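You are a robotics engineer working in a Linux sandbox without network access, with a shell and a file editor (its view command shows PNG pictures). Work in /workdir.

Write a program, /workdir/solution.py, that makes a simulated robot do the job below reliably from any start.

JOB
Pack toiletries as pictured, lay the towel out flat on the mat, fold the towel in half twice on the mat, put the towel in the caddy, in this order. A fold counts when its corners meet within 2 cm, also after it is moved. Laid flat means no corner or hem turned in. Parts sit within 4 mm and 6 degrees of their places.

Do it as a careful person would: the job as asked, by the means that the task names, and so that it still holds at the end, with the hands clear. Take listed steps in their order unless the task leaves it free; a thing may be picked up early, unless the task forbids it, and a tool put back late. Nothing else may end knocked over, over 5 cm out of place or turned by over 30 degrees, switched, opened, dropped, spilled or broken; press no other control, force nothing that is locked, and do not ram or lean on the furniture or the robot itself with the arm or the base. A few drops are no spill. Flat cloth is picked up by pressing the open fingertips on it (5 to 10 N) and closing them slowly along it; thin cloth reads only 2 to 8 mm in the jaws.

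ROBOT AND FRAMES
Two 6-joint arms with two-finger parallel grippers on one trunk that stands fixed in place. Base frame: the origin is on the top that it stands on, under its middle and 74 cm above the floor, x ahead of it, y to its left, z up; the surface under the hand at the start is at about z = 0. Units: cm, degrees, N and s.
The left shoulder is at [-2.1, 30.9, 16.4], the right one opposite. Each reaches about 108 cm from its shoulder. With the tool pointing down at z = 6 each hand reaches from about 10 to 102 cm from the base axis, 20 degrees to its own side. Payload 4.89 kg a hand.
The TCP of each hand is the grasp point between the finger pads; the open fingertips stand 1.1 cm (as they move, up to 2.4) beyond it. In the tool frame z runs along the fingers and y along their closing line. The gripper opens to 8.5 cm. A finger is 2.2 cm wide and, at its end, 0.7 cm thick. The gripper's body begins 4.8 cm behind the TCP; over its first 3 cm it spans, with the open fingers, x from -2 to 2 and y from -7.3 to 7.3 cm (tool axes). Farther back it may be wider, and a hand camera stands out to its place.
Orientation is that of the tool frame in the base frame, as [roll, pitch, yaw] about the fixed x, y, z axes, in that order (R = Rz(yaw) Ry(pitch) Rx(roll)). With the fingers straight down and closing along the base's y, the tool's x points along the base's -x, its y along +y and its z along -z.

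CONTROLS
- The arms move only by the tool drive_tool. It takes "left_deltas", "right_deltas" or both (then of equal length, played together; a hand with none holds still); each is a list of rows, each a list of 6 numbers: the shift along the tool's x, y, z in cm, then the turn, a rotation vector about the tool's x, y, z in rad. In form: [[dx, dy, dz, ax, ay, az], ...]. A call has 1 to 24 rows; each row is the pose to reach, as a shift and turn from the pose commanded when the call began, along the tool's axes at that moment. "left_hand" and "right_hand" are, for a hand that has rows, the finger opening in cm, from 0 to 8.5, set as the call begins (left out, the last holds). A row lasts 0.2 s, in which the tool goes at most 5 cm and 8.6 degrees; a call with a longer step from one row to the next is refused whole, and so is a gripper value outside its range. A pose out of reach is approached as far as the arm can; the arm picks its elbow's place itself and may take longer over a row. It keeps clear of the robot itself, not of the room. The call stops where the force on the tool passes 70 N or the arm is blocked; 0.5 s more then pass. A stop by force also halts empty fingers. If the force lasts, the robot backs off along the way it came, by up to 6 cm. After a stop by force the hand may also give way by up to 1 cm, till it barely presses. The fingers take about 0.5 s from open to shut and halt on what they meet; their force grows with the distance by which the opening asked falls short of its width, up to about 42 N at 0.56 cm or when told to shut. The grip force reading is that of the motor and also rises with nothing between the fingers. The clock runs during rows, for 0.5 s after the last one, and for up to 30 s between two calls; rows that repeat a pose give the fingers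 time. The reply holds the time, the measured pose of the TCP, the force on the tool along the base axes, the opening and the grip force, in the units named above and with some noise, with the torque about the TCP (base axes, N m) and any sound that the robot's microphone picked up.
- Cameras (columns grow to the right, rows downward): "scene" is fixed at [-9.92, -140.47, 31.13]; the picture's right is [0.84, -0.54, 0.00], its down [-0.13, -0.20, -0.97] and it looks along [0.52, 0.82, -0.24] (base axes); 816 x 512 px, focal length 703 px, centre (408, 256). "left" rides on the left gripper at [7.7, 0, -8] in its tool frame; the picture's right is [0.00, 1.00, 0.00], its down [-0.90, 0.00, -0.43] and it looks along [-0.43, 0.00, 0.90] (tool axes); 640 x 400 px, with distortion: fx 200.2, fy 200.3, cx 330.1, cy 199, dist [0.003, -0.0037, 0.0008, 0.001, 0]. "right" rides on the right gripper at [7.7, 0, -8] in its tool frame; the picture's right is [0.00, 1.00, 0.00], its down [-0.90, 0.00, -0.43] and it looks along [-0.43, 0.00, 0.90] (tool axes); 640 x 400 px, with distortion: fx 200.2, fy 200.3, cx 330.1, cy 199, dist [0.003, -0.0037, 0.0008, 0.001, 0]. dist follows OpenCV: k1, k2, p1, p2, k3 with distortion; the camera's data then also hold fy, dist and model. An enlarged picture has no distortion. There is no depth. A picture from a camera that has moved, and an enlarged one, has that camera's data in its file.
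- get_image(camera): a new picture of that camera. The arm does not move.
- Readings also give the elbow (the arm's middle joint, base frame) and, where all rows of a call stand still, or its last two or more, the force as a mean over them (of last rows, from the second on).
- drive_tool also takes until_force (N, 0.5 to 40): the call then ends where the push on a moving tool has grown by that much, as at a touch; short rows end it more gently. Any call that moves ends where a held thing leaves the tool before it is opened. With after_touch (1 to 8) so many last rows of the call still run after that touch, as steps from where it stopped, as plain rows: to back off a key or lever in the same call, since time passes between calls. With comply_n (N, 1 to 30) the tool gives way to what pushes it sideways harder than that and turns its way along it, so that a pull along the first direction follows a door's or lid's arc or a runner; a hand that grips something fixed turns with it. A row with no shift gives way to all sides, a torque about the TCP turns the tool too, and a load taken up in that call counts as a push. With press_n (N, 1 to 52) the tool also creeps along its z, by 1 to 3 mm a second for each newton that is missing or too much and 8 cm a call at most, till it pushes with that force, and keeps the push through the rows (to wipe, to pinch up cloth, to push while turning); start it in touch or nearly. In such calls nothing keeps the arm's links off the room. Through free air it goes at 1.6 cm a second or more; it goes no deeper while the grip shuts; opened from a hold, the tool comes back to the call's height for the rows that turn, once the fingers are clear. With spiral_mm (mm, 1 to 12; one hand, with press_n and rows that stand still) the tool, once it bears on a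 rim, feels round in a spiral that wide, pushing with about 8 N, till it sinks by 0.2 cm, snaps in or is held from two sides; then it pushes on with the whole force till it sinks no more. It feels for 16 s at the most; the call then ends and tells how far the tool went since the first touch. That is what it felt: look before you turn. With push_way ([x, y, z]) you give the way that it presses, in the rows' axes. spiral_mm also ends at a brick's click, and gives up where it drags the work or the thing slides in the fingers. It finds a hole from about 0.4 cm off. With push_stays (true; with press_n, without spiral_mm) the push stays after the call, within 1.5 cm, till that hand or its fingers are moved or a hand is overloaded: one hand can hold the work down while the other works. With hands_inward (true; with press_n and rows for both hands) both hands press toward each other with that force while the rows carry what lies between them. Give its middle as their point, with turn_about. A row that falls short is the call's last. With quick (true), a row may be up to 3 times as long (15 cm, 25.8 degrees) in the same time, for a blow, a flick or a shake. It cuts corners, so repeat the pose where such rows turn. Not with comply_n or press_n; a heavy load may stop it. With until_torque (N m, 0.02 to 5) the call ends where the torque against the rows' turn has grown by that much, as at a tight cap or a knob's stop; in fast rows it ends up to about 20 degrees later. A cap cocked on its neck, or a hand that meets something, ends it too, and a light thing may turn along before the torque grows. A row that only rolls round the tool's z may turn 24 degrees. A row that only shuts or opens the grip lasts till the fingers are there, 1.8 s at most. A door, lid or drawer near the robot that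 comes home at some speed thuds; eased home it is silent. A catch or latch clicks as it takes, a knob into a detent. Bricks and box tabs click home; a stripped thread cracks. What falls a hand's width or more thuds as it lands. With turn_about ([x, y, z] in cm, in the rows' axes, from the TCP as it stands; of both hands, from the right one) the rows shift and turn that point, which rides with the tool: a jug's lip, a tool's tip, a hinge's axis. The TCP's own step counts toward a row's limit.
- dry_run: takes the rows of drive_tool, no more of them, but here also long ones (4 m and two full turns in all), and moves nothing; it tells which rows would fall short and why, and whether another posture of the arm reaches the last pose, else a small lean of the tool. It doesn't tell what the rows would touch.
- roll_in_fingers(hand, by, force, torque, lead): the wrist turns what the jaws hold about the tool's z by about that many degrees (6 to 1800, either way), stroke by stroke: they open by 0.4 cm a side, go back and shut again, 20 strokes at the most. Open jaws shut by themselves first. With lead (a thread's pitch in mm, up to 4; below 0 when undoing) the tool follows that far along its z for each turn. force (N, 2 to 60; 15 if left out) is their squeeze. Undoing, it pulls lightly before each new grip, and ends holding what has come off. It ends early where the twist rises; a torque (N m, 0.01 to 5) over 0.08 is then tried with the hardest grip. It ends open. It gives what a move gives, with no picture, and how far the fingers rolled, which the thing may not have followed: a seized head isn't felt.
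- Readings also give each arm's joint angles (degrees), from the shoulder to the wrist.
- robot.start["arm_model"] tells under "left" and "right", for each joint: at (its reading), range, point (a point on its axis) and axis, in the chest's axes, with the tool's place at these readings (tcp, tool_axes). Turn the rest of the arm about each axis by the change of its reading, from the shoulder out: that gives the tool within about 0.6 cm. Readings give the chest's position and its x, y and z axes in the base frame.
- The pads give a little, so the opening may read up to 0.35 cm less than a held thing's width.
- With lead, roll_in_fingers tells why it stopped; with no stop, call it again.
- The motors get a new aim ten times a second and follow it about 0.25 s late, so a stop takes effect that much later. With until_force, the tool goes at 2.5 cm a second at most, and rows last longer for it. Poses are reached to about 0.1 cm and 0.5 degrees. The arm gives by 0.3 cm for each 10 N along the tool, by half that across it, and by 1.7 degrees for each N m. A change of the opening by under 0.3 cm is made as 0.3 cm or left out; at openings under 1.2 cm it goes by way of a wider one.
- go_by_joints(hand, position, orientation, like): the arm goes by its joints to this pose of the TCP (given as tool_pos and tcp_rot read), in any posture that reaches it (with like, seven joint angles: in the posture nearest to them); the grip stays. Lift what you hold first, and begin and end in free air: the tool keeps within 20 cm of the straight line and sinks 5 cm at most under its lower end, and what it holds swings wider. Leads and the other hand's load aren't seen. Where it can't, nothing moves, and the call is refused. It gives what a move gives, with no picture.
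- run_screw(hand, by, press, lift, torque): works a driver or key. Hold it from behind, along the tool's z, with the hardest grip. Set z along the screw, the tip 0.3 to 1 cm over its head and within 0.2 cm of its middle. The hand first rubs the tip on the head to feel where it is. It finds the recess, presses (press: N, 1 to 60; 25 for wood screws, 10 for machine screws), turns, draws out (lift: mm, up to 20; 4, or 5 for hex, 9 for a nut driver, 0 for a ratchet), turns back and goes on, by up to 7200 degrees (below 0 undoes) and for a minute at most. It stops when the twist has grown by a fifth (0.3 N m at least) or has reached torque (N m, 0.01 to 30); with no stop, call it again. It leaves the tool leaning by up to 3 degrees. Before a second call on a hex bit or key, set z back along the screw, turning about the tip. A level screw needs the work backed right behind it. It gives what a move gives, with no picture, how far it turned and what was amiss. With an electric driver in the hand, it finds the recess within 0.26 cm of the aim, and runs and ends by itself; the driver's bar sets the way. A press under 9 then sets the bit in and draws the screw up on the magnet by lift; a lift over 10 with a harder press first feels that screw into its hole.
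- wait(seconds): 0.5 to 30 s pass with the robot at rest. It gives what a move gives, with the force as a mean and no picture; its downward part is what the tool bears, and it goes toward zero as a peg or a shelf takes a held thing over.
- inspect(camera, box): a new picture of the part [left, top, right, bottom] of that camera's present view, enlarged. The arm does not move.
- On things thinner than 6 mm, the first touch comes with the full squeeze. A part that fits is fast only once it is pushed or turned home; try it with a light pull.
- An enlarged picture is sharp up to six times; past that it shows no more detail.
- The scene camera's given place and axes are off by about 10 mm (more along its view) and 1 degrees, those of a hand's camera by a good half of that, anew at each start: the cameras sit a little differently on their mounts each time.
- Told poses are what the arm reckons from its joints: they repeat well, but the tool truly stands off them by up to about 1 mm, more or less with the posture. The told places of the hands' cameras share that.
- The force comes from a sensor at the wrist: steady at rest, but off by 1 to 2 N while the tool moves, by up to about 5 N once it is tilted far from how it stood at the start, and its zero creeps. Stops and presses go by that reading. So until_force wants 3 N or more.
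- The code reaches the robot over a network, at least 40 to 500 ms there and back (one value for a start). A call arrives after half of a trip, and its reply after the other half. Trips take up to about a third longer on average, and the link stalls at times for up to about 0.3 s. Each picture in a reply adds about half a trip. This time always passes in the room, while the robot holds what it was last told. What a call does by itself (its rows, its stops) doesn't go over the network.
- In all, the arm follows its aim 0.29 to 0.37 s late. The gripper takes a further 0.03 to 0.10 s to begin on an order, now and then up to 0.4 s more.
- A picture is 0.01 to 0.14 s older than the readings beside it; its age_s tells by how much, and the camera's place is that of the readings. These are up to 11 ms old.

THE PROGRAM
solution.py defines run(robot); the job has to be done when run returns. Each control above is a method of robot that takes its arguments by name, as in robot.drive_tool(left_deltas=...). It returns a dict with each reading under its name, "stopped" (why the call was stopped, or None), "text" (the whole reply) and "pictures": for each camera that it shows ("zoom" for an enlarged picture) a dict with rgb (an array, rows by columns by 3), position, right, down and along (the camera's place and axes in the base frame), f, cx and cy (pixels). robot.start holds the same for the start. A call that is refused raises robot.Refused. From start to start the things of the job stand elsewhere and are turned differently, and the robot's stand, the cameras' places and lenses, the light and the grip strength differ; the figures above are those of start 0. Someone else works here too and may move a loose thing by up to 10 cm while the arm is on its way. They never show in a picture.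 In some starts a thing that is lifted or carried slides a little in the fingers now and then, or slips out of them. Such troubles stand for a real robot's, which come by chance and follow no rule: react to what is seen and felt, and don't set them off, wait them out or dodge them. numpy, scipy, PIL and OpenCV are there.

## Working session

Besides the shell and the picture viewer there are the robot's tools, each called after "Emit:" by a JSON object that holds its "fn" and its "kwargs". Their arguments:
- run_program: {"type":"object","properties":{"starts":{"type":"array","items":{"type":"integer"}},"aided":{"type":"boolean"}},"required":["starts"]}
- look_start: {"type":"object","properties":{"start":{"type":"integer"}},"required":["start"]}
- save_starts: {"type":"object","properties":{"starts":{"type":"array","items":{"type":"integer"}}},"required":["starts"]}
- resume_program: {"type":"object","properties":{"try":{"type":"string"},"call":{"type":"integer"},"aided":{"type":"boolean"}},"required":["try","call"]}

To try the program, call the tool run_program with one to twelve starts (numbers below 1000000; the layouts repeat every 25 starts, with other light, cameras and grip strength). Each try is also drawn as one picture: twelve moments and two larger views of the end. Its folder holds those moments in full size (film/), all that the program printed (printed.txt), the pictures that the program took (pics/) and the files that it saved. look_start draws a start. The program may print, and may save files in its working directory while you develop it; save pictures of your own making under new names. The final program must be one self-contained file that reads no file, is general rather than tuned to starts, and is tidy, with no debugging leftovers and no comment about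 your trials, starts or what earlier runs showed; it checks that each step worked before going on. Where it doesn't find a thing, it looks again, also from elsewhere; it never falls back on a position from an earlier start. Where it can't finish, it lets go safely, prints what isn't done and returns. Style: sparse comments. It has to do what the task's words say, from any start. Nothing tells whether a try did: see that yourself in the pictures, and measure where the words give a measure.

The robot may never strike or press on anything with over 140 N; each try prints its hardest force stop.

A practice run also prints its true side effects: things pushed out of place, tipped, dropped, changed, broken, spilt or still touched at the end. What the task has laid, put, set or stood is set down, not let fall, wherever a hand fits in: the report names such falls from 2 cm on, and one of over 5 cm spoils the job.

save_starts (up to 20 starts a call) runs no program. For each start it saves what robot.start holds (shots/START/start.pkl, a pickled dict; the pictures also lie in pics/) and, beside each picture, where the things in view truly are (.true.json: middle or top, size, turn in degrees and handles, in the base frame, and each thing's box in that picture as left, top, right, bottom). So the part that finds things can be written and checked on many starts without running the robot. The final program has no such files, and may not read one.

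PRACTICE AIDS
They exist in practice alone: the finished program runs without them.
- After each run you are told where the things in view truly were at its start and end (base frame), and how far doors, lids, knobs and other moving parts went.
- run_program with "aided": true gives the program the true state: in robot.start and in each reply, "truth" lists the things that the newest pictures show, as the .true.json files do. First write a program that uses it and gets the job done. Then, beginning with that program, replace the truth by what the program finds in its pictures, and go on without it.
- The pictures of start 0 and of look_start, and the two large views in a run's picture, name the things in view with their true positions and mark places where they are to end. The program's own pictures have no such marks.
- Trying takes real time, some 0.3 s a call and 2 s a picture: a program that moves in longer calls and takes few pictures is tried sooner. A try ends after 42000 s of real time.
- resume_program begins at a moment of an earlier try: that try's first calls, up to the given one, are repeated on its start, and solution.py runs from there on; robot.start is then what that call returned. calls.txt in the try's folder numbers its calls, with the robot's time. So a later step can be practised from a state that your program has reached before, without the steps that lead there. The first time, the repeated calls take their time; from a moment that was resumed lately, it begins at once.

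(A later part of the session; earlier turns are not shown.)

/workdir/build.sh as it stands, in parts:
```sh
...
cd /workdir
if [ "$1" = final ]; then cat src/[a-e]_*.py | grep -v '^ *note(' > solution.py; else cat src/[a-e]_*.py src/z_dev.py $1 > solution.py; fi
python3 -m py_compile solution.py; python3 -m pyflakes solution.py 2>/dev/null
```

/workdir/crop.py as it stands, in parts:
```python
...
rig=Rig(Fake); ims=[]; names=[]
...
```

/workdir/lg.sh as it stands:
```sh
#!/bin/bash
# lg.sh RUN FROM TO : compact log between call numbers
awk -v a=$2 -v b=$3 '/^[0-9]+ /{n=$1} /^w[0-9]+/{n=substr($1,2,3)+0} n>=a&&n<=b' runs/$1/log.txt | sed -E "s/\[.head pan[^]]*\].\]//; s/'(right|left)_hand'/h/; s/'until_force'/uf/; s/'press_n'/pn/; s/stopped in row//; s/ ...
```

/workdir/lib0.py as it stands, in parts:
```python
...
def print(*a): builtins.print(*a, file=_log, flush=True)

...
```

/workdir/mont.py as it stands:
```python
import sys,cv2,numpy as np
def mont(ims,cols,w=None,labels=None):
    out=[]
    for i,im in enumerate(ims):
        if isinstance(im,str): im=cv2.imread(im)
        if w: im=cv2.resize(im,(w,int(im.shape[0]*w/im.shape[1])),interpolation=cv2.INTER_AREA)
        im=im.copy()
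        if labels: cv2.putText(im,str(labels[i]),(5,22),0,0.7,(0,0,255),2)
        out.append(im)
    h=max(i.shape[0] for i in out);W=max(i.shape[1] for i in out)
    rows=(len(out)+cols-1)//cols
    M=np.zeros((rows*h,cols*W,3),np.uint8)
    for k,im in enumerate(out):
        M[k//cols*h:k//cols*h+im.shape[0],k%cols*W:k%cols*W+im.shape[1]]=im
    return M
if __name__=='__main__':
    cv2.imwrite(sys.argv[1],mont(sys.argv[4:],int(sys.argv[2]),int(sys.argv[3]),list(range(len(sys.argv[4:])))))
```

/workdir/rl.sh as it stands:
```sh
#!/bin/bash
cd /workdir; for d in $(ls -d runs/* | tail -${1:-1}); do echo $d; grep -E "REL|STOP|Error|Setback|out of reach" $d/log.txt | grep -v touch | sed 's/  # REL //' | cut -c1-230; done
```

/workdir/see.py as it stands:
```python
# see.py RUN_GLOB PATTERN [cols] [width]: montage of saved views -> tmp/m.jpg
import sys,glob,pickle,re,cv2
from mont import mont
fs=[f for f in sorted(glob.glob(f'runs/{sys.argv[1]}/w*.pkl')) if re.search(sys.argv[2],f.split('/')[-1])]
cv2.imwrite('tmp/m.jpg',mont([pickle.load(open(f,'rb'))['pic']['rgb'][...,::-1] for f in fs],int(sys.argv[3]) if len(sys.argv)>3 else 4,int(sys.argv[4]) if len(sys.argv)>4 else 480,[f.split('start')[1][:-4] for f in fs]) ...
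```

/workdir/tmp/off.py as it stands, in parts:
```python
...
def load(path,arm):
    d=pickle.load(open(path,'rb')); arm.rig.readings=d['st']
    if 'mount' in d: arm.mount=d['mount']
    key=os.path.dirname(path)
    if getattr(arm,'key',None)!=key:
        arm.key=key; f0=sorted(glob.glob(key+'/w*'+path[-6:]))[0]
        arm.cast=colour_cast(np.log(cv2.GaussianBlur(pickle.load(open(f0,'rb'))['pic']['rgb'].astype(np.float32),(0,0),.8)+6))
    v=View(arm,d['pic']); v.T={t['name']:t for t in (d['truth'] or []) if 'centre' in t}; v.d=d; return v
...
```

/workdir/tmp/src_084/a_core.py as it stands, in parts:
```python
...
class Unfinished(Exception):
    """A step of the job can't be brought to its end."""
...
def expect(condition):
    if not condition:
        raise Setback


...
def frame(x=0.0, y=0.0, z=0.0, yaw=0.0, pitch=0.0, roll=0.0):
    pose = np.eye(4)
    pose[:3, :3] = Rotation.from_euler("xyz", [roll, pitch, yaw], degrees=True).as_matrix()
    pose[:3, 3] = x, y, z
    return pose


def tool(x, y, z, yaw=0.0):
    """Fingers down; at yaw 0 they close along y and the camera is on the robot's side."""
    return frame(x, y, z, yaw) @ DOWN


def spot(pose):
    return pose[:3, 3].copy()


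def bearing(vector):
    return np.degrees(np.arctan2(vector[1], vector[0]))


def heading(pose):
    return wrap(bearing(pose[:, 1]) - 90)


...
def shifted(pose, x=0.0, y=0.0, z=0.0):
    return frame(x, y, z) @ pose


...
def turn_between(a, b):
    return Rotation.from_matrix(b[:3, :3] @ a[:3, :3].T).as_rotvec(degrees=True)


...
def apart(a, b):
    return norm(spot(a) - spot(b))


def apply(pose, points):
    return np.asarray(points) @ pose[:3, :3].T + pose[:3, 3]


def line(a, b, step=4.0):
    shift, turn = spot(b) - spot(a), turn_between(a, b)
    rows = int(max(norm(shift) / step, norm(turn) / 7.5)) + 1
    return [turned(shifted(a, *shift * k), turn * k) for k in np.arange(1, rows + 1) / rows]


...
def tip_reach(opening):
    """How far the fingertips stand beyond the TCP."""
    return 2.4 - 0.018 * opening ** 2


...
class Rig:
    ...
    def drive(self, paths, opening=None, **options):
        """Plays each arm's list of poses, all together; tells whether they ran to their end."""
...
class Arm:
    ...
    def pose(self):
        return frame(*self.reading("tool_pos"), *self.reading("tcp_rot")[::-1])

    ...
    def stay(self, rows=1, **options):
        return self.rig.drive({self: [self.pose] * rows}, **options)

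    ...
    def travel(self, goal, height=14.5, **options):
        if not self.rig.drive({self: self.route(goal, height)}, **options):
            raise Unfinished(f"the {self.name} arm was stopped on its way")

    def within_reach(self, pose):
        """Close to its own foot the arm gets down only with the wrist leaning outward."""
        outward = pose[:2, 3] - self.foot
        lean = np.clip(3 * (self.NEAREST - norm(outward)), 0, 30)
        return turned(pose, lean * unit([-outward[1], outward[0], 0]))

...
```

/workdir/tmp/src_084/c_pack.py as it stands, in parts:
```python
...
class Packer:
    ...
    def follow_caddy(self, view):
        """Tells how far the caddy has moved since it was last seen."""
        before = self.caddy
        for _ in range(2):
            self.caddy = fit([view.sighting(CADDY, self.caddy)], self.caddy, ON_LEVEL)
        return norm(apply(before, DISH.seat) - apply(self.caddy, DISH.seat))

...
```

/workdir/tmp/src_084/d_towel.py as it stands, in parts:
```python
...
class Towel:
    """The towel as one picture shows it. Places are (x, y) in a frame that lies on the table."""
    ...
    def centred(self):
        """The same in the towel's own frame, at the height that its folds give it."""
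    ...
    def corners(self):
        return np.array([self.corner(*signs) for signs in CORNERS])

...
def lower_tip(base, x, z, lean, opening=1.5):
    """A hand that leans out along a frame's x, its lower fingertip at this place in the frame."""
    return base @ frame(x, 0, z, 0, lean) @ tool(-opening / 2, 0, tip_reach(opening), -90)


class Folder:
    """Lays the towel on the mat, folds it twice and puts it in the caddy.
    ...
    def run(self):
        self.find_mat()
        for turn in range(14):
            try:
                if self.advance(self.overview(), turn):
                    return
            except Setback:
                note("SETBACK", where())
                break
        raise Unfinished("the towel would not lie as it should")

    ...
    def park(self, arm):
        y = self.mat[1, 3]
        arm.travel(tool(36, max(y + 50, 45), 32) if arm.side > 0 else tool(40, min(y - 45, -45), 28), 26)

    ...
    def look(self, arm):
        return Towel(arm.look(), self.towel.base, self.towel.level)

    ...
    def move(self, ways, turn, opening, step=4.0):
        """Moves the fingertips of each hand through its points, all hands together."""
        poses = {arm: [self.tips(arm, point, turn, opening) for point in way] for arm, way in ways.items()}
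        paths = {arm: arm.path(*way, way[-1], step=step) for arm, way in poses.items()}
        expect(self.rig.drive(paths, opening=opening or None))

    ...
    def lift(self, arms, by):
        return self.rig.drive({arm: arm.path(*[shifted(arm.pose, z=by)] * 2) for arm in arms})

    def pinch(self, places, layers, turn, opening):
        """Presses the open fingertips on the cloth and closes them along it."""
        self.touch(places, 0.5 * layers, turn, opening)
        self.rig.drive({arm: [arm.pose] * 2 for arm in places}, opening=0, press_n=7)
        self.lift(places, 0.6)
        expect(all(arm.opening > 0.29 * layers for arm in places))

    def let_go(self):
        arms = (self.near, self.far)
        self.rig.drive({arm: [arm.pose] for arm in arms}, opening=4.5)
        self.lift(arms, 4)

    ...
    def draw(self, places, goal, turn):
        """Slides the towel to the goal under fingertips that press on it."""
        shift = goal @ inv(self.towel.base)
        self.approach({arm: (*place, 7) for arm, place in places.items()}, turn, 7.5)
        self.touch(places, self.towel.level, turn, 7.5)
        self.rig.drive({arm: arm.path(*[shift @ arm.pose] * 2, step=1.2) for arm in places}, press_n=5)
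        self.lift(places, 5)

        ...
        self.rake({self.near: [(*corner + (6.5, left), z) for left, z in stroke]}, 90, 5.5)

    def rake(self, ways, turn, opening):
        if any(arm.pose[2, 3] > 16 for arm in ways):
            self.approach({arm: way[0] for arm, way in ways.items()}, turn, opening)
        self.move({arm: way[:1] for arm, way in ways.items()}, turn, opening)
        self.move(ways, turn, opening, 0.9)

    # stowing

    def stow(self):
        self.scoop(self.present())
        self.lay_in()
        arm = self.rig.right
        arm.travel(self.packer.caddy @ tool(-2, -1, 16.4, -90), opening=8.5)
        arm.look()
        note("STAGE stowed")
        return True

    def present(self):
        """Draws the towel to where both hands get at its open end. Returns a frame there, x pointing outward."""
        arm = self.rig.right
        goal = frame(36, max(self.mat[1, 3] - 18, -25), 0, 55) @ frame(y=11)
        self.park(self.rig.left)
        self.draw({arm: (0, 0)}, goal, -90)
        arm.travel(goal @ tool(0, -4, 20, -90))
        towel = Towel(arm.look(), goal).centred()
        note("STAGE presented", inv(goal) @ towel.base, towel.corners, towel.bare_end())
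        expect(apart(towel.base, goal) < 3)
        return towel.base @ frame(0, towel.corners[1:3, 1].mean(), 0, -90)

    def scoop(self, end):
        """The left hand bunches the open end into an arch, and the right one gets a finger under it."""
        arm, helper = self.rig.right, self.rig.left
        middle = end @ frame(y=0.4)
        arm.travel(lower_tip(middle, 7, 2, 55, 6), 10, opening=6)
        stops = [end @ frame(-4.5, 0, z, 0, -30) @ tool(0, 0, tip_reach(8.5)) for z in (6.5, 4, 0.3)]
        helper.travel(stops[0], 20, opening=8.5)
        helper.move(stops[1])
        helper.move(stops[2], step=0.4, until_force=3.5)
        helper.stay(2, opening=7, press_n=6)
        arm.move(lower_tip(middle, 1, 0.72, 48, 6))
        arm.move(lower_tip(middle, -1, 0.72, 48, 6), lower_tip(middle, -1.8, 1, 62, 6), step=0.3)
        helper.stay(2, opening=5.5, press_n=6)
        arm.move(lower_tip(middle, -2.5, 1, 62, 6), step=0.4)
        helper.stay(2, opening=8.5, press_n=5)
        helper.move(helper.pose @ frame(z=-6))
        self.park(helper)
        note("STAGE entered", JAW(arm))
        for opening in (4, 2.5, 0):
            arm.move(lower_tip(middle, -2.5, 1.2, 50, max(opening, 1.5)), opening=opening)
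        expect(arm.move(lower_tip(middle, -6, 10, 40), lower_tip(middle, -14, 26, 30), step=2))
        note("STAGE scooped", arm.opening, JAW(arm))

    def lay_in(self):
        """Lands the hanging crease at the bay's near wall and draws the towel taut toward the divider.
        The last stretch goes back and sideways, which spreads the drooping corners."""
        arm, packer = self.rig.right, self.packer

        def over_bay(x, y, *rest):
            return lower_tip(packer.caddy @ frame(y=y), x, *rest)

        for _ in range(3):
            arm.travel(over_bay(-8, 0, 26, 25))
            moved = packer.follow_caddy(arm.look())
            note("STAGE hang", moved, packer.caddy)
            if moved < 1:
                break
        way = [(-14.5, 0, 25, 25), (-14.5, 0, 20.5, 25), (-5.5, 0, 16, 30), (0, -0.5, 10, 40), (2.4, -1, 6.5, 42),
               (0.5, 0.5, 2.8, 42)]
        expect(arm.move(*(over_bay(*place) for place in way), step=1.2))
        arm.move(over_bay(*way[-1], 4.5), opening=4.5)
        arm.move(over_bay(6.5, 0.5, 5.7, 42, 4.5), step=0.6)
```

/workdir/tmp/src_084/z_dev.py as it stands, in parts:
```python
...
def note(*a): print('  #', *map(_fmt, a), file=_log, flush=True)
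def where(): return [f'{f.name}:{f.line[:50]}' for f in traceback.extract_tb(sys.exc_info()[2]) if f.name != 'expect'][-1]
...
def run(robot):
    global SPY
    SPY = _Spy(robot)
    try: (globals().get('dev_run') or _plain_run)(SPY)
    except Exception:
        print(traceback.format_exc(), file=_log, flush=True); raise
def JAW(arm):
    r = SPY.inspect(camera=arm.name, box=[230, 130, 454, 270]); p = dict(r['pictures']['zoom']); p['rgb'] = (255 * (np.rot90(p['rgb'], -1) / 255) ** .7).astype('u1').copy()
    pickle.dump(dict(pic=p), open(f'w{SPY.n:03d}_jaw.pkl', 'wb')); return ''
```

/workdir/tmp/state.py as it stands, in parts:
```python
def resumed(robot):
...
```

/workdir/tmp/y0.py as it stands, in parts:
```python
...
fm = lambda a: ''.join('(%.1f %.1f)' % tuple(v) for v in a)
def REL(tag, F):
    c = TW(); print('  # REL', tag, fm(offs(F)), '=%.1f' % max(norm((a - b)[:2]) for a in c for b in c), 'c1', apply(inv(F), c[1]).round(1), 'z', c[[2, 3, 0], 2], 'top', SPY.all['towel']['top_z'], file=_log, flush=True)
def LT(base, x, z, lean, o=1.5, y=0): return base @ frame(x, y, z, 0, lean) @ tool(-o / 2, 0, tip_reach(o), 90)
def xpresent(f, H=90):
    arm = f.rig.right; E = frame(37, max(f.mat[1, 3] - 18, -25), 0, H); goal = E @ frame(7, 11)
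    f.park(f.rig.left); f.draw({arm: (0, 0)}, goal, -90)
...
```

View /workdir/tmp/m.jpg

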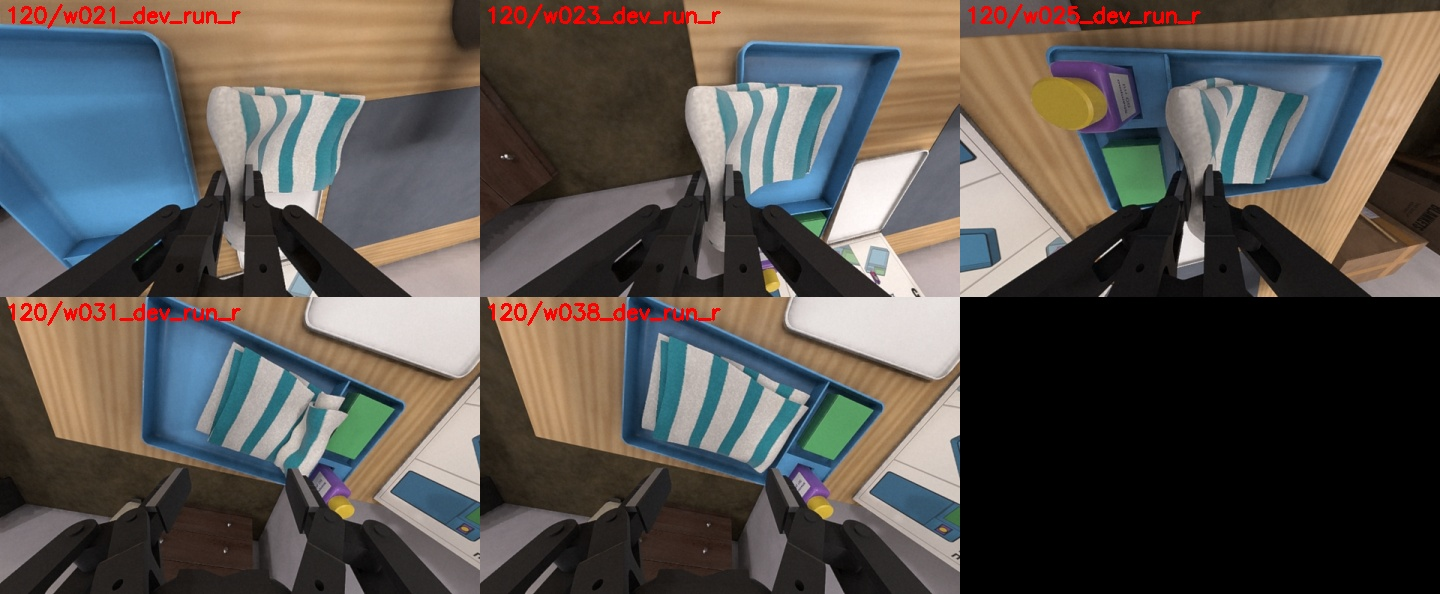

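```bash
cd /workdir
cp -r src tmp/src_090; python3 - <<'E'
s=open('src/d_towel.py').read()
i=s.index('    # stowing')
s=s[:i]+'''    # stowing

    def stow(self):
        """Hanging would shift the layers, so the right hand leads the towel into the bay by its crease."""
        arm, place = self.rig.right, self.towel.base
        self.park(self.rig.left)
        for _ in range(8):
            arm.travel(arm.within_reach(place @ tool(0, 4, 19, 90)), opening=7.5)
            self.towel = Towel(arm.look(), place).centred()
            error = inv(self.bay) @ self.towel.base
            note("STAGE stow", error, self.towel.corners, REL("seen", self.towel.base))
            if norm(spot(error)) < 1.3 and abs(heading(error)) < 8:
                return True
            if norm(spot(error)) < 9 and abs(heading(error)) < 45:
                place = self.bay
                self.draw({arm: (0, 0)}, place, 90)
            else:
                if self.take_crease():
                    self.lead_in()
                place = frame(*arm.pose[:2, 3], 0, heading(arm.pose) + 180) @ frame(y=-7)
                arm.stay(2, opening=4)
                arm.move(arm.pose @ frame(z=-6), step=1)
        raise Unfinished("the towel would not go into the caddy")

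    @property
    def bay(self):
        return self.packer.caddy @ frame(-4.7, 0, 0, -90)

    def take_crease(self):
        """Gets one finger under the round crease and shuts the other on it; tells whether four layers are held."""
        arm, outline = self.rig.right, self.towel.outline()
        crease = self.towel.base @ frame(0, outline[abs(outline[:, 0]) < 1.5, 1].max(), 0, 90)
        note("REL nose", inv(self.towel.base) @ crease, self.towel.corners[[0, 3], 1].mean())
        arm.travel(lower_tip(crease, 3, 3, 45, 6), opening=6)
        arm.move(lower_tip(crease, 1.5, 0.65, 45, 6), lower_tip(crease, -1.3, 0.65, 45, 6), step=0.4)
        for opening, *place in ((4, -1.3, 0.8, 45), (2.5, -1.5, 1, 38), (0, -1.9, 1.3, 25)):
            arm.move(lower_tip(crease, *place, max(opening, 1.5)), opening=opening)
        note(REL(f"pinched {arm.opening}", self.towel.base))
        return arm.opening > 0.8

    def lead_in(self):
        """The towel's open end stays on the ground as a sledge: it is swung round, drawn over the rim and swung square."""
        arm = self.rig.right

        def lead(*stops):
            way = [pose for a, b in zip(stops, stops[1:]) for pose in line(a, b, 1.4)]
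            return arm.move(*(arm.within_reach(lower_tip(pose, 12, 8.5, 0)) for pose in way), step=1.7)

        start = self.towel.base @ frame(0, -4.5, 0, 90)
        for share in (0.35, 1):
            end = self.packer.caddy @ frame(-7.8)
            way = spot(end) - spot(start)
            swing = [frame(*spot(start), yaw) for yaw in np.linspace(heading(start), bearing(way), 3)]
            start = shifted(swing[-1], *share * way)
            if not lead(*swing, start):
                return False
            note(REL(f"led {share}", start @ frame(yaw=-90)))
            if share < 1:
                self.packer.follow_caddy(arm.look())
                note("caddy", self.packer.caddy)
        return lead(start, end @ frame(yaw=6)) and arm.move(lower_tip(end, 14.5, 3.6, 10), step=1)


'''
s=s.replace('tip_reach(opening), -90)\n\n\nclass Folder','tip_reach(opening), 90)\n\n\nclass Folder')
open('src/d_towel.py','w').write(s)
z=open('src/z_dev.py').read()
z=z[:z.index('def JAW')]+'''def REL(tag, F):
    if 'towel' not in SPY.all: return ''
    c = np.array(SPY.all['towel']['own_corners']); e = apply(inv(F), c)
    print('  # REL', tag, ''.join('(%.1f %.1f)' % tuple(v) for v in (e - e[1])[[0, 2, 3], :2]), '=%.1f' % max(norm((a - b)[:2]) for a in c for b in c), 'c1', e[1].round(1), 'z0', c[0, 2], 'top', SPY.all['towel']['top_z'], file=_log, flush=True); return ''
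'''
open('src/z_dev.py','w').write(z)
E
cat tmp/go.py; ./build.sh "tmp/state.py tmp/go.py"
```

```text
def dev_run(robot):
    f = resumed(robot); note('time', robot.start['time_s'], f.mat)
    try: f.run()
    except Unfinished as e: note('UNFINISHED', e)
```

Emit:
{"fn": "resume_program", "kwargs": {"try": "060_start120", "call": 186, "aided": true}}

```text
start 120: the program ran to its end; ended at 529 s after 69 calls; force stops 0; side effects: none; picture: runs/091_start120/film.png
truly, at the start (base frame, cm): caddy middle [26.9, -92.2, 1.6], turned -95.0 degrees; soap dish middle [31.5, -68.5, 1.3], turned -90.0 degrees; pink soap middle [40.0, -68.5, 1.6], turned -85.0 degrees; travel shampoo middle [46.0, -76.6, 5.1], turned 0.0 degrees; soap dish lid middle [48.3, -68.5, 1.5], turned -90.0 degrees; shampoo cap middle [35.0, -76.6, 1.3], turned 90.0 degrees; towel middle [32.4, -21.6, 0.4], its own corners [[18.9, 1.6, 0.6], [17.9, -42.5, 0.4], [45.4, -44.2, 0.4], [46.3, -0.2, 0.3]], 100% lying open; mat top [38.5, -33.0, 0.2], turned -90.0 degrees; caddy top [22.2, -91.8, 0.4], turned -95.0 degrees; mosquito trap middle [47.0, 4.5, 6.8], turned -90.0 degrees; emergency lantern middle [47.3, 16.4, 7.5], turned -90.0 degrees; green lead middle [32.0, 13.8, 0.2]; white toiletry tray middle [40.0, -71.0, 0.6], turned -90.0 degrees; yellow lead middle [22.5, 10.3, 0.2]; wifi router middle [48.1, 27.8, 7.3], turned -90.0 degrees
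truly, at the end (base frame, cm): caddy middle [26.8, -92.3, 1.6], turned -95.0 degrees; soap dish middle [39.8, -89.6, 1.3], turned -96.0 degrees; travel shampoo middle [38.9, -99.2, 5.1], turned -95.0 degrees; soap dish lid middle [39.8, -89.6, 2.6], turned -96.0 degrees; shampoo cap middle [38.9, -99.2, 9.5], turned 85.0 degrees; towel middle [22.2, -92.3, 1.6], its own corners [[13.8, -84.4, 2.4], [12.8, -84.7, 0.7], [12.2, -84.4, 1.3], [12.8, -84.9, 1.9]], 27% lying open; mat top [38.5, -33.0, 0.2], turned -90.0 degrees; caddy top [22.2, -91.9, 0.4], turned -95.0 degrees; white toiletry tray middle [40.0, -71.0, 0.6], turned -90.0 degrees; charging chart middle [63.9, 39.0, 18.7], turned -90.0 degrees; battery pack middle [47.1, 61.2, 6.9], turned -90.0 degrees; wifi router middle [48.1, 27.8, 7.3], turned -90.0 degrees; green small plug middle [34.2, 28.5, 0.5], turned 0.0 degrees; green wide plug middle [29.8, 28.7, 0.5], turned 0.0 degrees; yellow small plug middle [24.7, 24.2, 0.6], turned 0.0 degrees; emergency lantern middle [47.3, 16.4, 7.5], turned -90.0 degrees
```

Emit:
{"fn": "resume_program", "kwargs": {"try": "077_start36", "call": 176, "aided": true}}

```text
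start 36: the program ran to its end; ended at 508 s after 29 calls; force stops 0; side effects: none; picture: runs/092_start36/film.png
truly, at the start (base frame, cm): caddy middle [36.2, -42.0, 1.6], turned -91.0 degrees; soap dish middle [31.5, -18.5, 1.3], turned -90.0 degrees; pink soap middle [40.0, -18.5, 1.6], turned -85.0 degrees; travel shampoo middle [46.0, -26.6, 5.1], turned 0.0 degrees; soap dish lid middle [48.3, -18.5, 1.5], turned -90.0 degrees; shampoo cap middle [35.0, -26.6, 1.3], turned 90.0 degrees; towel middle [39.2, 30.2, 0.4], its own corners [[28.8, 53.8, 0.6], [22.9, 10.6, 0.4], [50.3, 6.9, 0.4], [54.8, 50.3, 0.9]], 100% lying open; mat top [38.5, 17.0, 0.2], turned -90.0 degrees; caddy top [31.5, -41.9, 0.4], turned -91.0 degrees; caddy leaflet middle [64.6, -32.0, 13.3], turned -90.0 degrees; white toiletry tray middle [40.0, -21.0, 0.6], turned -90.0 degrees; mosquito trap middle [47.1, 55.1, 6.9], turned -90.0 degrees
truly, at the end (base frame, cm): caddy middle [36.2, -42.0, 1.6], turned -91.0 degrees; soap dish middle [49.0, -38.4, 1.3], turned -91.0 degrees; pink soap middle [48.9, -38.4, 2.0], turned -91.0 degrees; travel shampoo middle [48.8, -48.0, 5.1], turned -91.0 degrees; soap dish lid middle [49.0, -38.4, 2.6], turned -91.0 degrees; shampoo cap middle [48.8, -48.0, 9.5], turned 89.0 degrees; towel middle [32.0, -41.4, 1.6], its own corners [[21.6, -34.8, 2.3], [22.6, -34.6, 0.7], [21.7, -34.7, 1.2], [21.2, -35.2, 1.7]], 27% lying open; mat top [38.5, 17.0, 0.2], turned -90.0 degrees; caddy top [31.5, -41.9, 0.4], turned -91.0 degrees; emergency lantern middle [47.3, 66.4, 7.5], turned -90.0 degrees; white toiletry tray middle [40.0, -21.0, 0.6], turned -90.0 degrees; mosquito trap middle [47.1, 54.8, 6.8], turned -90.0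 degrees; wifi router middle [48.1, 77.8, 7.3], turned -90.0 degrees; caddy leaflet middle [64.6, -32.0, 13.3], turned -90.0 degrees; green lead middle [32.0, 63.8, 0.2]; yellow lead middle [22.5, 60.3, 0.2]
```

```bash
cd /workdir && ./rl.sh 2; python3 see.py '09[12]*' 'stow|lead' 4 400
```

```text
runs/091_start120
seen (0.1 0.5)(-0.4 -0.5)(0.3 -0.6) =1.1 c1 [-6.4 -9.9  0.4] z0 2.2 top 3.4
nose [ 0.   11.54  0.   90.  ] 10.61
pinched 0.93 (0.1 1.0)(-0.4 -0.5)(0.2 -0.3) =1.6 c1 [-6.4 -9.9  0.4] z0 2.2 top 4.2
12 lead r t=405.7 p=[36.1, -33.15, 6.16] r=[163.4, -0.4, 0.0] F=[-0.5, 0.1, -0.5] o=0.89 g=30.1   ['right hand out of reach, approached as far as the arm can: row 2 (row 2: joint 6 at its end (1 is at the shoulder); short by 0.6 c
seen (0.1 1.0)(-0.4 -0.5)(0.3 -0.3) =1.6 c1 [ -6.5 -10.    0.4] z0 2.2 top 3.5
nose [ 0.   11.57  0.   90.  ] 10.63
pinched 0.93 (0.1 1.1)(-0.4 -0.5)(0.2 -0.1) =1.7 c1 [-6.5 -9.8  0.4] z0 2.2 top 3.9
22 lead r t=426.4 p=[36.67, -33.36, 6.83] r=[165.6, -0.3, -2.2] F=[-0.8, 0.1, -0.7] o=0.89 g=31.2   ['right hand out of reach, approached as far as the arm can: row 3 (row 3: joint 6 at its end (1 is at the shoulder); short by 1.3
seen (0.1 1.1)(-0.4 -0.5)(0.2 -0.2) =1.7 c1 [ -6.4 -10.    0.4] z0 2.2 top 3.6
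nose [ 0.   11.72  0.   90.  ] 10.69
pinched 0.93 (0.1 1.1)(-0.4 -0.5)(0.2 -0.2) =1.7 c1 [-6.4 -9.7  0.4] z0 2.2 top 4.1
32 lead r t=446.9 p=[37.35, -33.52, 7.72] r=[168.8, -0.1, -5.0] F=[-0.4, -0.1, -0.2] o=0.89 g=30.1   ['right hand out of reach, approached as far as the arm can: row 3 (row 3: joint 6 at its end (1 is at the shoulder); short by 0.
seen (0.0 1.1)(-0.5 -0.4)(0.1 -0.1) =1.6 c1 [ -6.4 -10.1   0.4] z0 2.2 top 3.6
nose [-0.   11.63  0.   90.  ] 10.73
pinched 0.96 (0.0 1.2)(-0.4 -0.5)(0.2 -0.1) =1.8 c1 [-6.5 -9.8  0.4] z0 2.2 top 4.1
42 lead r t=468.3 p=[38.24, -33.54, 9.01] r=[173.6, -0.4, -8.6] F=[-0.8, 0.4, -0.4] o=0.93 g=29.6   ['right hand out of reach, approached as far as the arm can: row 4 (row 4: joint 6 at its end (1 is at the shoulder); short by 0.5
seen (-0.1 1.2)(-0.4 -0.5)(0.1 0.0) =1.7 c1 [ -6.4 -10.1   0.4] z0 2.2 top 3.6
nose [ 0.   11.59  0.   90.  ] 10.68
pinched 1.0 (-0.1 1.6)(-0.4 -0.5)(0.1 0.2) =2.1 c1 [-6.6 -9.7  0.4] z0 2.2 top 4.4
led 0.35 (-0.6 1.4)(-0.5 -0.5)(-0.1 0.3) =1.9 c1 [-5.8 -4.   0.6] z0 2.9 top 11.0
led 1 (-0.5 1.0)(-0.3 -0.6)(0.1 0.1) =1.6 c1 [-6.2 -4.8  0.7] z0 2.4 top 10.9
seen (-0.4 0.9)(-0.2 -0.5)(0.1 -0.1) =1.4 c1 [-6.1 -9.9  0.7] z0 2.3 top 7.2
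seen (-0.4 1.0)(-0.2 -0.6)(0.2 0.0) =1.6 c1 [ -6.8 -10.1   0.7] z0 2.4 top 4.0
runs/092_start36
seen (0.3 -0.3)(0.1 -0.9)(0.6 -1.5) =1.6 c1 [-7.2 -9.3  0.4] z0 2.2 top 3.2
nose [ 0.   11.46  0.   90.  ] 10.49
pinched 1.48 (0.3 -0.1)(0.1 -0.9)(0.6 -1.4) =1.5 c1 [-7.2 -9.1  0.4] z0 2.2 top 4.0
led 0.35 (-0.1 -0.3)(0.1 -0.9)(0.5 -1.2) =1.3 c1 [-6.4 -3.4  0.5] z0 2.4 top 10.8
led 1 (0.3 -1.0)(0.1 -0.9)(0.7 -1.4) =1.6 c1 [-4.6 -4.5  0.7] z0 2.3 top 11.0
seen (0.3 -1.1)(0.1 -0.9)(0.6 -1.4) =1.6 c1 [-7.2 -9.   0.7] z0 2.3 top 6.6
seen (0.2 -1.0)(0.1 -0.9)(0.6 -1.4) =1.5 c1 [-7.1 -9.6  0.7] z0 2.3 top 3.6
12
```

View /workdir/tmp/m.jpg

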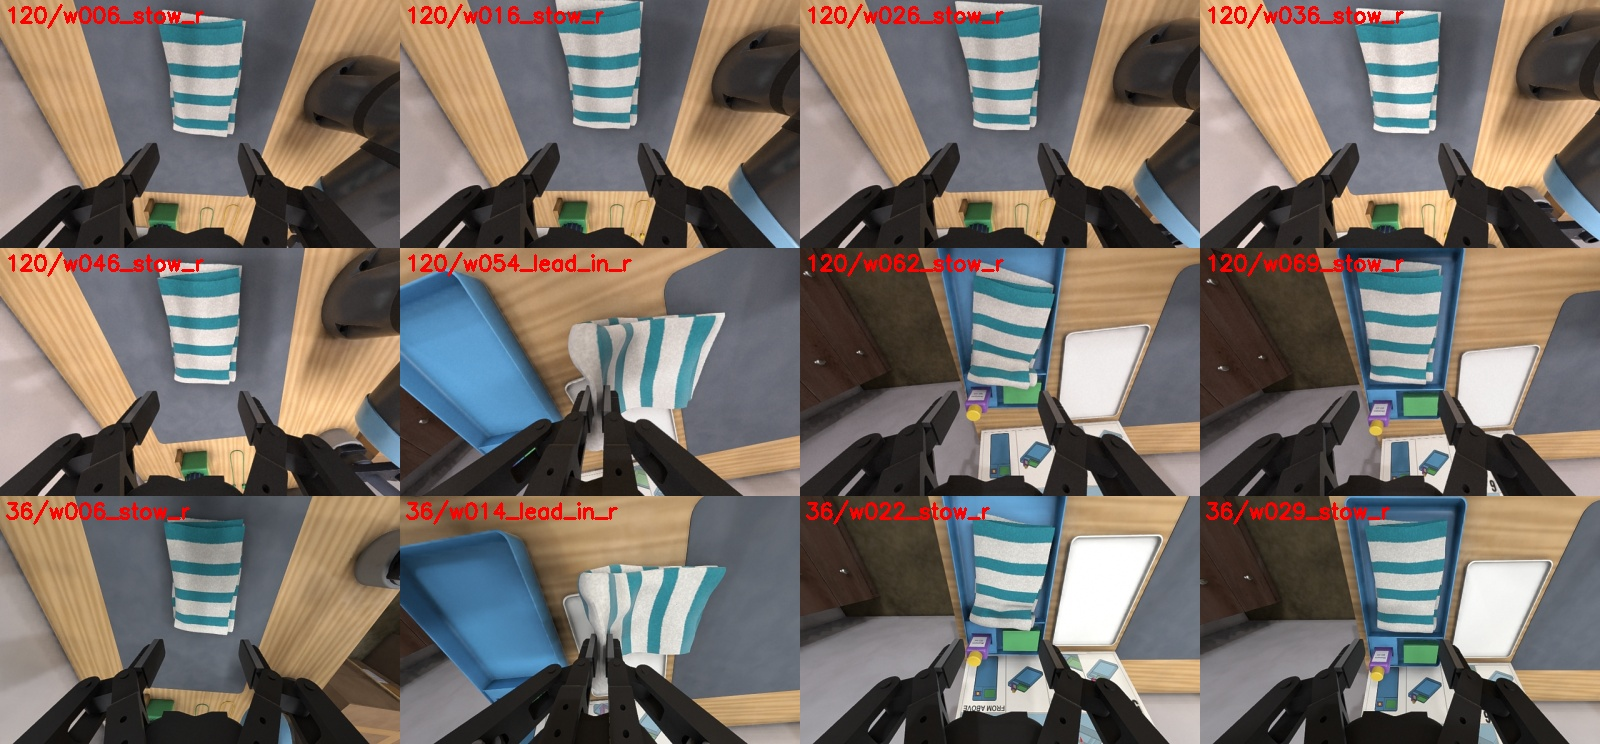

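```bash
cd /workdir && grep -h -E "STAGE stow|# caddy" runs/09[12]*/log.txt | cut -c1-60; cat tmp/kin.py | head -40; python3 -c "
import pickle;s=pickle.load(open('shots/0/start.pkl','rb'));print(s['arm_model']['right'])" | cut -c1-1200
```

```text
  # STAGE stow [-50.68   9.17   0.    98.1 ] [[ -7.08  11.02
  # STAGE stow [-50.81   9.37   0.    96.64] [[ -6.94  10.9 
  # STAGE stow [-51.07   9.52   0.    94.65] [[ -7.    10.92
  # STAGE stow [-51.82   9.8    0.    92.13] [[ -6.94  10.98
  # STAGE stow [-52.67  10.2    0.    88.08] [[ -7.17  11.03
  # caddy [ 26.63 -92.42   0.    -6.16]
  # STAGE stow [-1.06  5.46  0.   -9.53] [[ -7.97   9.94] [ 
  # STAGE stow [0.61 0.28 0.   0.22] [[ -7.13  10.5 ] [ -6.7
  # STAGE stow [-50.1    3.03   0.    96.17] [[ -6.94  11.02
  # caddy [ 36.15 -42.01   0.    -1.1 ]
  # STAGE stow [-0.29  4.01  0.   -8.  ] [[ -7.15  10.26] [ 
  # STAGE stow [ 0.01  0.58  0.   -0.09] [[ -6.47  10.99] [ 
# offline UR kinematics: ik(side,pose)->(q,capsules); gap(capsA,capsB); room(caps,maty,caddyx)
import numpy as np,sys
exec(open('/workdir/src/a_core.py').read())
def ik(side,T):
    b=np.array([6,42*side,16.38]); z=T[:3,2]; w=T[:3,3]-24.2*z; d=(w-b)[:2]; r=norm(d)
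    if r<13: return None
    az=np.arctan2(d[1],d[0])+side*np.arcsin(12.7/r); u=np.array([np.cos(az),np.sin(az),0]); n=-side*np.array([-u[1],u[0],0])
    a5=unit(np.cross(n,z))*side
    w2=w-10*a5; w1=w2-12.7*n; X,Z=(w1-b)@u,(w1-b)[2]; D=np.hypot(X,Z)
    if D>81.6: return None
    el=np.arccos((D*D-42.5**2-39.2**2)/(2*42.5*39.2)); sh=np.arctan2(Z,X)+np.arccos((D*D+42.5**2-39.2**2)/(2*42.5*D))
    e=b+42.5*(np.cos(sh)*u+[0,0,np.sin(sh)])
    j2=90-np.degrees(sh); j3=np.degrees(el); j4=j2+j3+np.degrees(np.arctan2(a5[2],a5@u))
    j6=np.degrees(np.arctan2(np.cross(a5,-T[:3,0])@z,a5@-T[:3,0]))*-side
    q=np.array([-side*np.degrees(az),j2,j3,j4,np.degrees(np.arccos(n@z)),j6])
    P=lambda *p:apply(T,p)
    caps=dict(base=(b*[1,1,0],b,7),shoulder=(b,b+15*n,6.5),upper=(b+13.8*n,e+13.8*n,5.5),elbow=(e,e+15*n,6.5),fore=(e,w1,4.5),w1=(w1-2*n,w2,4.5),w2=(w2-2*a5,w,4.5),w3=(w-2*z,P(0,0,-9),4.5),fing=(P(0,-4.5,-5.5),P(0,4.5,-5.5),2.3),cam=(P(7.7,-2,-9.5),P(7.7,2,-9.5),3))
    return q,caps
S=np.linspace(0,1,14)[:,None]
pts=lambda c:c[0]+S*(c[1]-c[0])
def gap(A,B):
    return min((round(norm(pts(a)[:,None]-pts(b),axis=2).min()-a[2]-b[2],1),i,j) for i,a in A.items() for j,b in B.items())
def room(A,my,cx=33):
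    out=[]
    for k,c in A.items():
        if k in('base','shoulder','fing'):continue
        p=pts(c); box=lambda lo,hi,p=p:norm(np.maximum(np.maximum(np.array(lo)-p,p-hi),0),axis=1).min()-c[2]
        card=apply(inv(frame(55,0,0,0,-54)),p)
        out+=[(p[:,2].min()-c[2],k,'table'),(77-p[:,0].max()-c[2],k,'wall'),(box((0,my-70,-1),(33,my-28,0),card),k,'card'),(box((42,my+32,0),(52,my+55,15)),k,'trap'),(box((cx+11,my-67,0),(cx+14.5,my-62.5,10.4)),k,'bottle')]
    m=min(out); return round(m[0],1),m[1],m[2]
{'at': [-88.37, 1.51, 0.0, 99.52, 101.07, 89.97, -88.4], 'range': [[-170.0, 170.0], [-95.0, 112.0], [0.0, 0.0], [2.0, 164.0], [-66.0, 273.0], [-170.0, 170.0], [-175.0, 175.0]], 'point': [[6.0, -42.0, 0.0], [19.79, -41.61, 0.0], [19.79, -41.61, 0.0], [6.73, -43.1, 42.49], [7.82, -81.56, 34.99], [20.52, -81.2, 34.99], [20.81, -91.2, 25.0]], 'axis': [[0.0, 0.0, 1.0], [0.9996, 0.0284, 0.0], [0.0, 0.0, 0.0], [0.9996, 0.0284, 0.0], [-0.9996, -0.0284, 0.0], [-0.0284, 0.9996, -0.0007], [0.0005, -0.0007, -1.0]], 'slides': [False, False, False, False, False, False, False], 'tcp': [20.82, -91.21, 10.79], 'tool_axes': [[-1.0, -0.0006, -0.0005], [-0.0006, 1.0, -0.0007], [0.0005, -0.0007, -1.0]]}
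```

```bash
cd /workdir && ./lg.sh 077_start30 159 175 190; ./lg.sh 077_start44 166 175 190 | tail -7; grep -h "STOP" runs/0[5-9]*/log.txt | grep -v touch | awk '{w=$2; $1="";sub(/.*STOP/,""); print w, substr($0,1,90)}' | sed -E 's/row [0-9]+//; s/\((left|right) hand\)//; s/[0-9.]+ N/N/' | cut -c1-80 | sort | uniq -c | sort -rn | head -20
```

```text
159 overview l t=318.1 p=[41.74,21.02,27.95] r=[179.8,-0.2,-179.8] F=[-0.4,0.6,0.4] o=8.51 g=0.1 {h: 8.5} 
w160_overview_l
 # sides [13.3 14.09] [44.25 45.4 ] [-2.77 0.24 0. 1.23]
 # STAGE once
 # jog 0.00
161 approach l t=321.6 p=[35.81,35.59,7.97] r=[-178.9] F=[0.2,-0.1,1.0] o=5.04 g=0.0 {h: 5.0} 
w162_look_closely_l
 # closely [-6.66 22.42] [-0.01 0.04]
163 touch l t=323.1 p=[35.72,35.67,4.12] r=[-178.9] F=[0.1,0.5,1.1] o=5.04 g=0.1 {h: 5.0} 
164 touch l t=324.8 p=[35.75,35.66,3.08] r=[-178.9] F=[-0.4,0.0,2.4] o=5.04 g=0.4 {uf: 3.5} STOP row 5 (left hand): touch 
165 pinch l t=330.7 p=[35.78,35.66,3.29] r=[-178.9] F=[-0.5,-0.2,7.1] o=0.59 g=15.1 {pn: 7,h: 0.0} 
 = towel [[29.8,39.8,0.7],[30.0,-1.9,0.4],[29.3,-2.4,1.2],[29.9,39.8,1.8]] 3.5 0.48
166 lift l t=332.5 p=[35.74,35.68,3.75] r=[179.9,0.2,-178.9] F=[0.7,-0.9,1.0] o=0.43 g=39.8 
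 = towel [[29.6,39.7,0.8],[30.0,-1.6,0.5],[29.3,-2.2,1.2],[29.5,39.4,1.6]] 4.2 0.48
 # SETBACK pinch:expect(all(arm.opening > 0.29 * layers for arm in 
 # UNFINISHED the towel would not lie as it should
167 touch l t=333.8 p=[34.28,41.15,2.97] r=[-175.9] F=[0.4,0.1,2.7] o=5.0 g=0.0 {uf: 3.5} STOP row 6 (left hand): touch 
168 pinch l t=336.2 p=[34.37,41.18,3.25] r=[-175.9] F=[-0.9,-0.2,8.0] o=0.64 g=16.8 {pn: 7,h: 0.0} 
 = towel [[27.4,43.7,0.5],[30.2,3.0,0.5],[30.2,2.5,1.4],[29.8,44.9,2.0]] 3.4 0.48
169 lift l t=337.3 p=[34.28,41.16,3.59] r=[-175.9] F=[0.1,0.1,1.0] o=0.56 g=14.1 
 = towel [[27.5,43.7,0.5],[30.2,3.0,0.5],[30.2,2.5,1.4],[29.3,45.0,1.9]] 3.4 0.48
 # SETBACK pinch:expect(all(arm.opening > 0.29 * layers for arm in 
 # UNFINISHED the towel would not lie as it should
      6 dev_run   : the arm was blocked (hand on something outside); the commanded pose 
      4 carry   : the held thing left the tool; the commanded pose is now the measured
      2 lift   : the held thing left the tool; the commanded pose is now the measured 
      2 grip   : the force on the tool passed its limit at N (the readings are from
      2 draw   : the force on the tool passed its limit at N (the readings are fro
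      2 carry   : the held thing left the tool; the commanded pose is now the measured 
      1 xscoop3   : the held thing left the tool; the commanded pose is now the measured
      1 rise   : the held thing left the tool; the commanded pose is now the measured o
      1 rise   : the held thing left the tool; the commanded pose is now the measured 
      1 dev_run   : the force on the tool passed its limit at N (the readings are from
      1 dev_run   : the arm was blocked; the commanded pose is now the measured one ['th
      1 LOW   : the force on the tool passed its limit at N (the readings are fro
```

```bash
cd /workdir && cat ed.py && python3 - <<'E'
s=open('src/d_towel.py').read()
i=s.index('    # stowing')
s=s[:i]+'''    # stowing

    def stow(self):
        """Hanging would shift the layers, so the right hand leads the towel into the bay by its crease."""
        arm, place = self.rig.right, self.towel.base
        self.park(self.rig.left)
        for _ in range(8):
            arm.travel(arm.within_reach(place @ tool(0, 1, 19, 90)), opening=7.5)
            view = arm.look()
            if apart(place, self.bay) < 15:
                self.packer.follow_caddy(view)
            self.towel = Towel(view, place).centred()
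            place = self.towel.base
            distance, skew = apart(place, self.bay), norm(turn_between(place, self.bay))
            note("STAGE stow", inv(self.bay) @ place, self.towel.corners, REL("seen", place))
            if distance < 1.3 and skew < 8:
                note("STAGE stowed")
                return True
            if distance < 9 and skew < 45:
                place = self.bay
                self.draw({arm: (0, 0)}, place, 90)
                continue
            if self.take_crease():
                place = self.lead_in()
            arm.stay(2, opening=4)
            arm.move(arm.pose @ frame(z=-6), step=1)
        raise Unfinished("the towel would not go into the caddy")

    @property
    def bay(self):
        return self.packer.caddy @ frame(-4.7, 0, 0, -90)

    def take_crease(self):
        """Gets one finger under the round crease and shuts the other on it; tells whether four layers are held."""
        arm, outline = self.rig.right, self.towel.outline()
        crease = self.towel.base @ frame(0, outline[abs(outline[:, 0]) < 1.5, 1].max(), 0, 90)
        arm.travel(lower_tip(crease, 3, 3, 45, 6), opening=6)
        arm.move(lower_tip(crease, 1, 0.65, 45, 6), lower_tip(crease, -1.6, 0.65, 45, 6), step=0.4)
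        for opening, *place in ((4, -1.6, 0.8, 45), (2.5, -1.8, 1, 38), (0, -2.2, 1.3, 25)):
            arm.move(lower_tip(crease, *place, max(opening, 1.5)), opening=opening)
        arm.move(lower_tip(crease, -2.5, 3, 25), step=0.4)
        note(REL(f"pinched {arm.opening}", self.towel.base))
        return arm.opening > 0.7

    def lead_in(self):
        """The towel's open end stays down like a sledge: it is swung round, drawn over the rim and swung square.
        Returns about where the towel lies in the end."""
        arm, sledge = self.rig.right, self.towel.base @ frame(0, -4.5, 0, 90)
        for share, lean in ((0.35, 25), (1, 0)):
            goal = self.packer.caddy @ frame(-7.8, yaw=6)
            way = spot(goal) - spot(sledge)
            swing = [frame(*spot(sledge), yaw) for yaw in np.linspace(heading(sledge), bearing(way), 3)]
            sledge = shifted(swing[-1], *share * way)
            if not self.lead([*swing, sledge], lean):
                break
            note(REL(f"led {share}", sledge @ frame(yaw=-90)))
            if share < 1:
                self.packer.follow_caddy(arm.look())
                note("caddy", self.packer.caddy)
        else:
            self.lead([sledge, goal], 0)
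        crease = frame(*apply(arm.pose, (0, 0, tip_reach(1)))[:2], 0, heading(arm.pose) - 90)
        arm.move(arm.within_reach(lower_tip(crease, 2.7, 3.8, 10)), step=1)
        return crease @ frame(-5, yaw=-90)

    def lead(self, stops, lean):
        """Takes the sledge through these poses while the hand comes upright from its lean."""
        arm = self.rig.right
        way = [pose for a, b in zip(stops, stops[1:]) for pose in line(a, b, 1.4)]
        return arm.move(*(arm.within_reach(lower_tip(pose, 12, 8.5, max(0, lean - 2 * row)))
                          for row, pose in enumerate(way)), step=1.7)


'''
s=s.replace('''        self.lift(places, 0.6)
        expect(all(arm.opening > 0.29 * layers for arm in places))
''','''        self.lift(places, 0.6)
        if any(arm.opening < 0.29 * layers for arm in places) or FAIL():
            for share in (0, 0.4, 0.7, 1):
                self.rig.drive({arm: [arm.pose] * 4 for arm in places}, opening=share * opening, press_n=7)
            raise Setback
''')
s=s.replace('''                note("SETBACK", where())
                break
''','''                note("SETBACK", where())
                self.let_go()
''')
s=s.replace('''        self.rig.drive({arm: [arm.pose] for arm in arms}, opening=4.5)''','''        self.rig.drive({arm: [arm.pose] for arm in arms}, opening=4.8)''')
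open('src/d_towel.py','w').write(s)
open('src/z_dev.py','a').write('''_fails = [0]
def FAIL(): _fails[0] -= 1; return _fails[0] >= 0
''')
E
cat > tmp/y1.py <<'E'
def dev_run(robot):
    f = resumed(robot); _fails[0] = 3
    try: f.run()
    except Unfinished as e: note('UNFINISHED', e)
E
python3 mkstate.py 060_start120:186 077_start30:159 077_start36:176 077_start33:194; ./build.sh "tmp/state.py tmp/y1.py"; cat crop.py | head -5
```

```text
A,V,P,T,R=['/workdir/src/'+n+'.py' for n in ('a_core','b_vision','c_pack','d_towel','e_run')]
def sub(path, a, b):
    s=open(path).read(); assert s.count(a)==1,(path,a,s.count(a)); open(path,'w').write(s.replace(a,b))
def between(path, a, b, new):
    s=open(path).read(); i=s.index(a); j=s.index(b,i) if b else len(s); open(path,'w').write(s[:i]+new+s[j:])
# crop.py cols name... : top-down rectified crops of saved views (RUN_startN/wNNN) around the mat -> tmp/m.jpg
import sys
exec(open('/workdir/tmp/off.py').read())
rig=Rig(Fake); ims=[]; names=[]
for a in sys.argv[2:]:
```

Emit:
{"fn": "resume_program", "kwargs": {"try": "077_start30", "call": 159, "aided": true}}

```text
start 30: the program ran to its end; ended at 500 s after 95 calls; force stops 0; side effects: none; picture: runs/093_start30/film.png
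truly, at the start (base frame, cm): caddy middle [36.5, -41.8, 1.6], turned -90.0 degrees; soap dish middle [31.5, -18.5, 1.3], turned -90.0 degrees; pink soap middle [40.0, -18.5, 1.6], turned -85.0 degrees; travel shampoo middle [46.0, -26.6, 5.1], turned 0.0 degrees; soap dish lid middle [48.3, -18.5, 1.5], turned -90.0 degrees; shampoo cap middle [35.0, -26.6, 1.3], turned 90.0 degrees; towel middle [32.9, 29.8, 0.4], its own corners [[20.6, 53.6, 0.5], [17.4, 9.7, 0.5], [44.8, 6.7, 0.4], [47.3, 49.8, 0.4]], 100% lying open; mat top [38.5, 17.0, 0.2], turned -90.0 degrees; caddy leaflet middle [64.7, -31.9, 13.3], turned -90.0 degrees; mosquito trap middle [47.0, 54.5, 6.8], turned -90.0 degrees; white toiletry tray middle [40.0, -21.0, 0.6], turned -90.0 degrees
truly, at the end (base frame, cm): caddy middle [36.6, -41.9, 1.6], turned -90.0 degrees; soap dish middle [49.3, -38.0, 1.3], turned -90.0 degrees; travel shampoo middle [49.3, -47.6, 5.1], turned -90.0 degrees; soap dish lid middle [49.3, -38.0, 2.6], turned -90.0 degrees; shampoo cap middle [49.3, -47.6, 9.5], turned 98.0 degrees; towel middle [32.4, -41.8, 1.6], its own corners [[22.4, -34.6, 2.5], [22.8, -35.6, 0.7], [22.4, -35.0, 1.3], [21.4, -35.1, 1.8]], 27% lying open; mat top [38.5, 17.0, 0.2], turned -90.0 degrees; caddy top [31.9, -41.8, 0.4], turned -90.0 degrees; emergency lantern middle [47.3, 66.4, 7.5], turned -90.0 degrees; white toiletry tray middle [40.0, -21.0, 0.6], turned -90.0 degrees; mosquito trap middle [47.0, 54.5, 6.8], turned -90.0 degrees; green lead middle [32.0, 63.8, 0.2]; caddy leaflet middle [64.7, -31.9, 13.3], turned -90.0 degrees; charging chart middle [63.9, 89.0, 18.7], turned -90.0 degrees
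```

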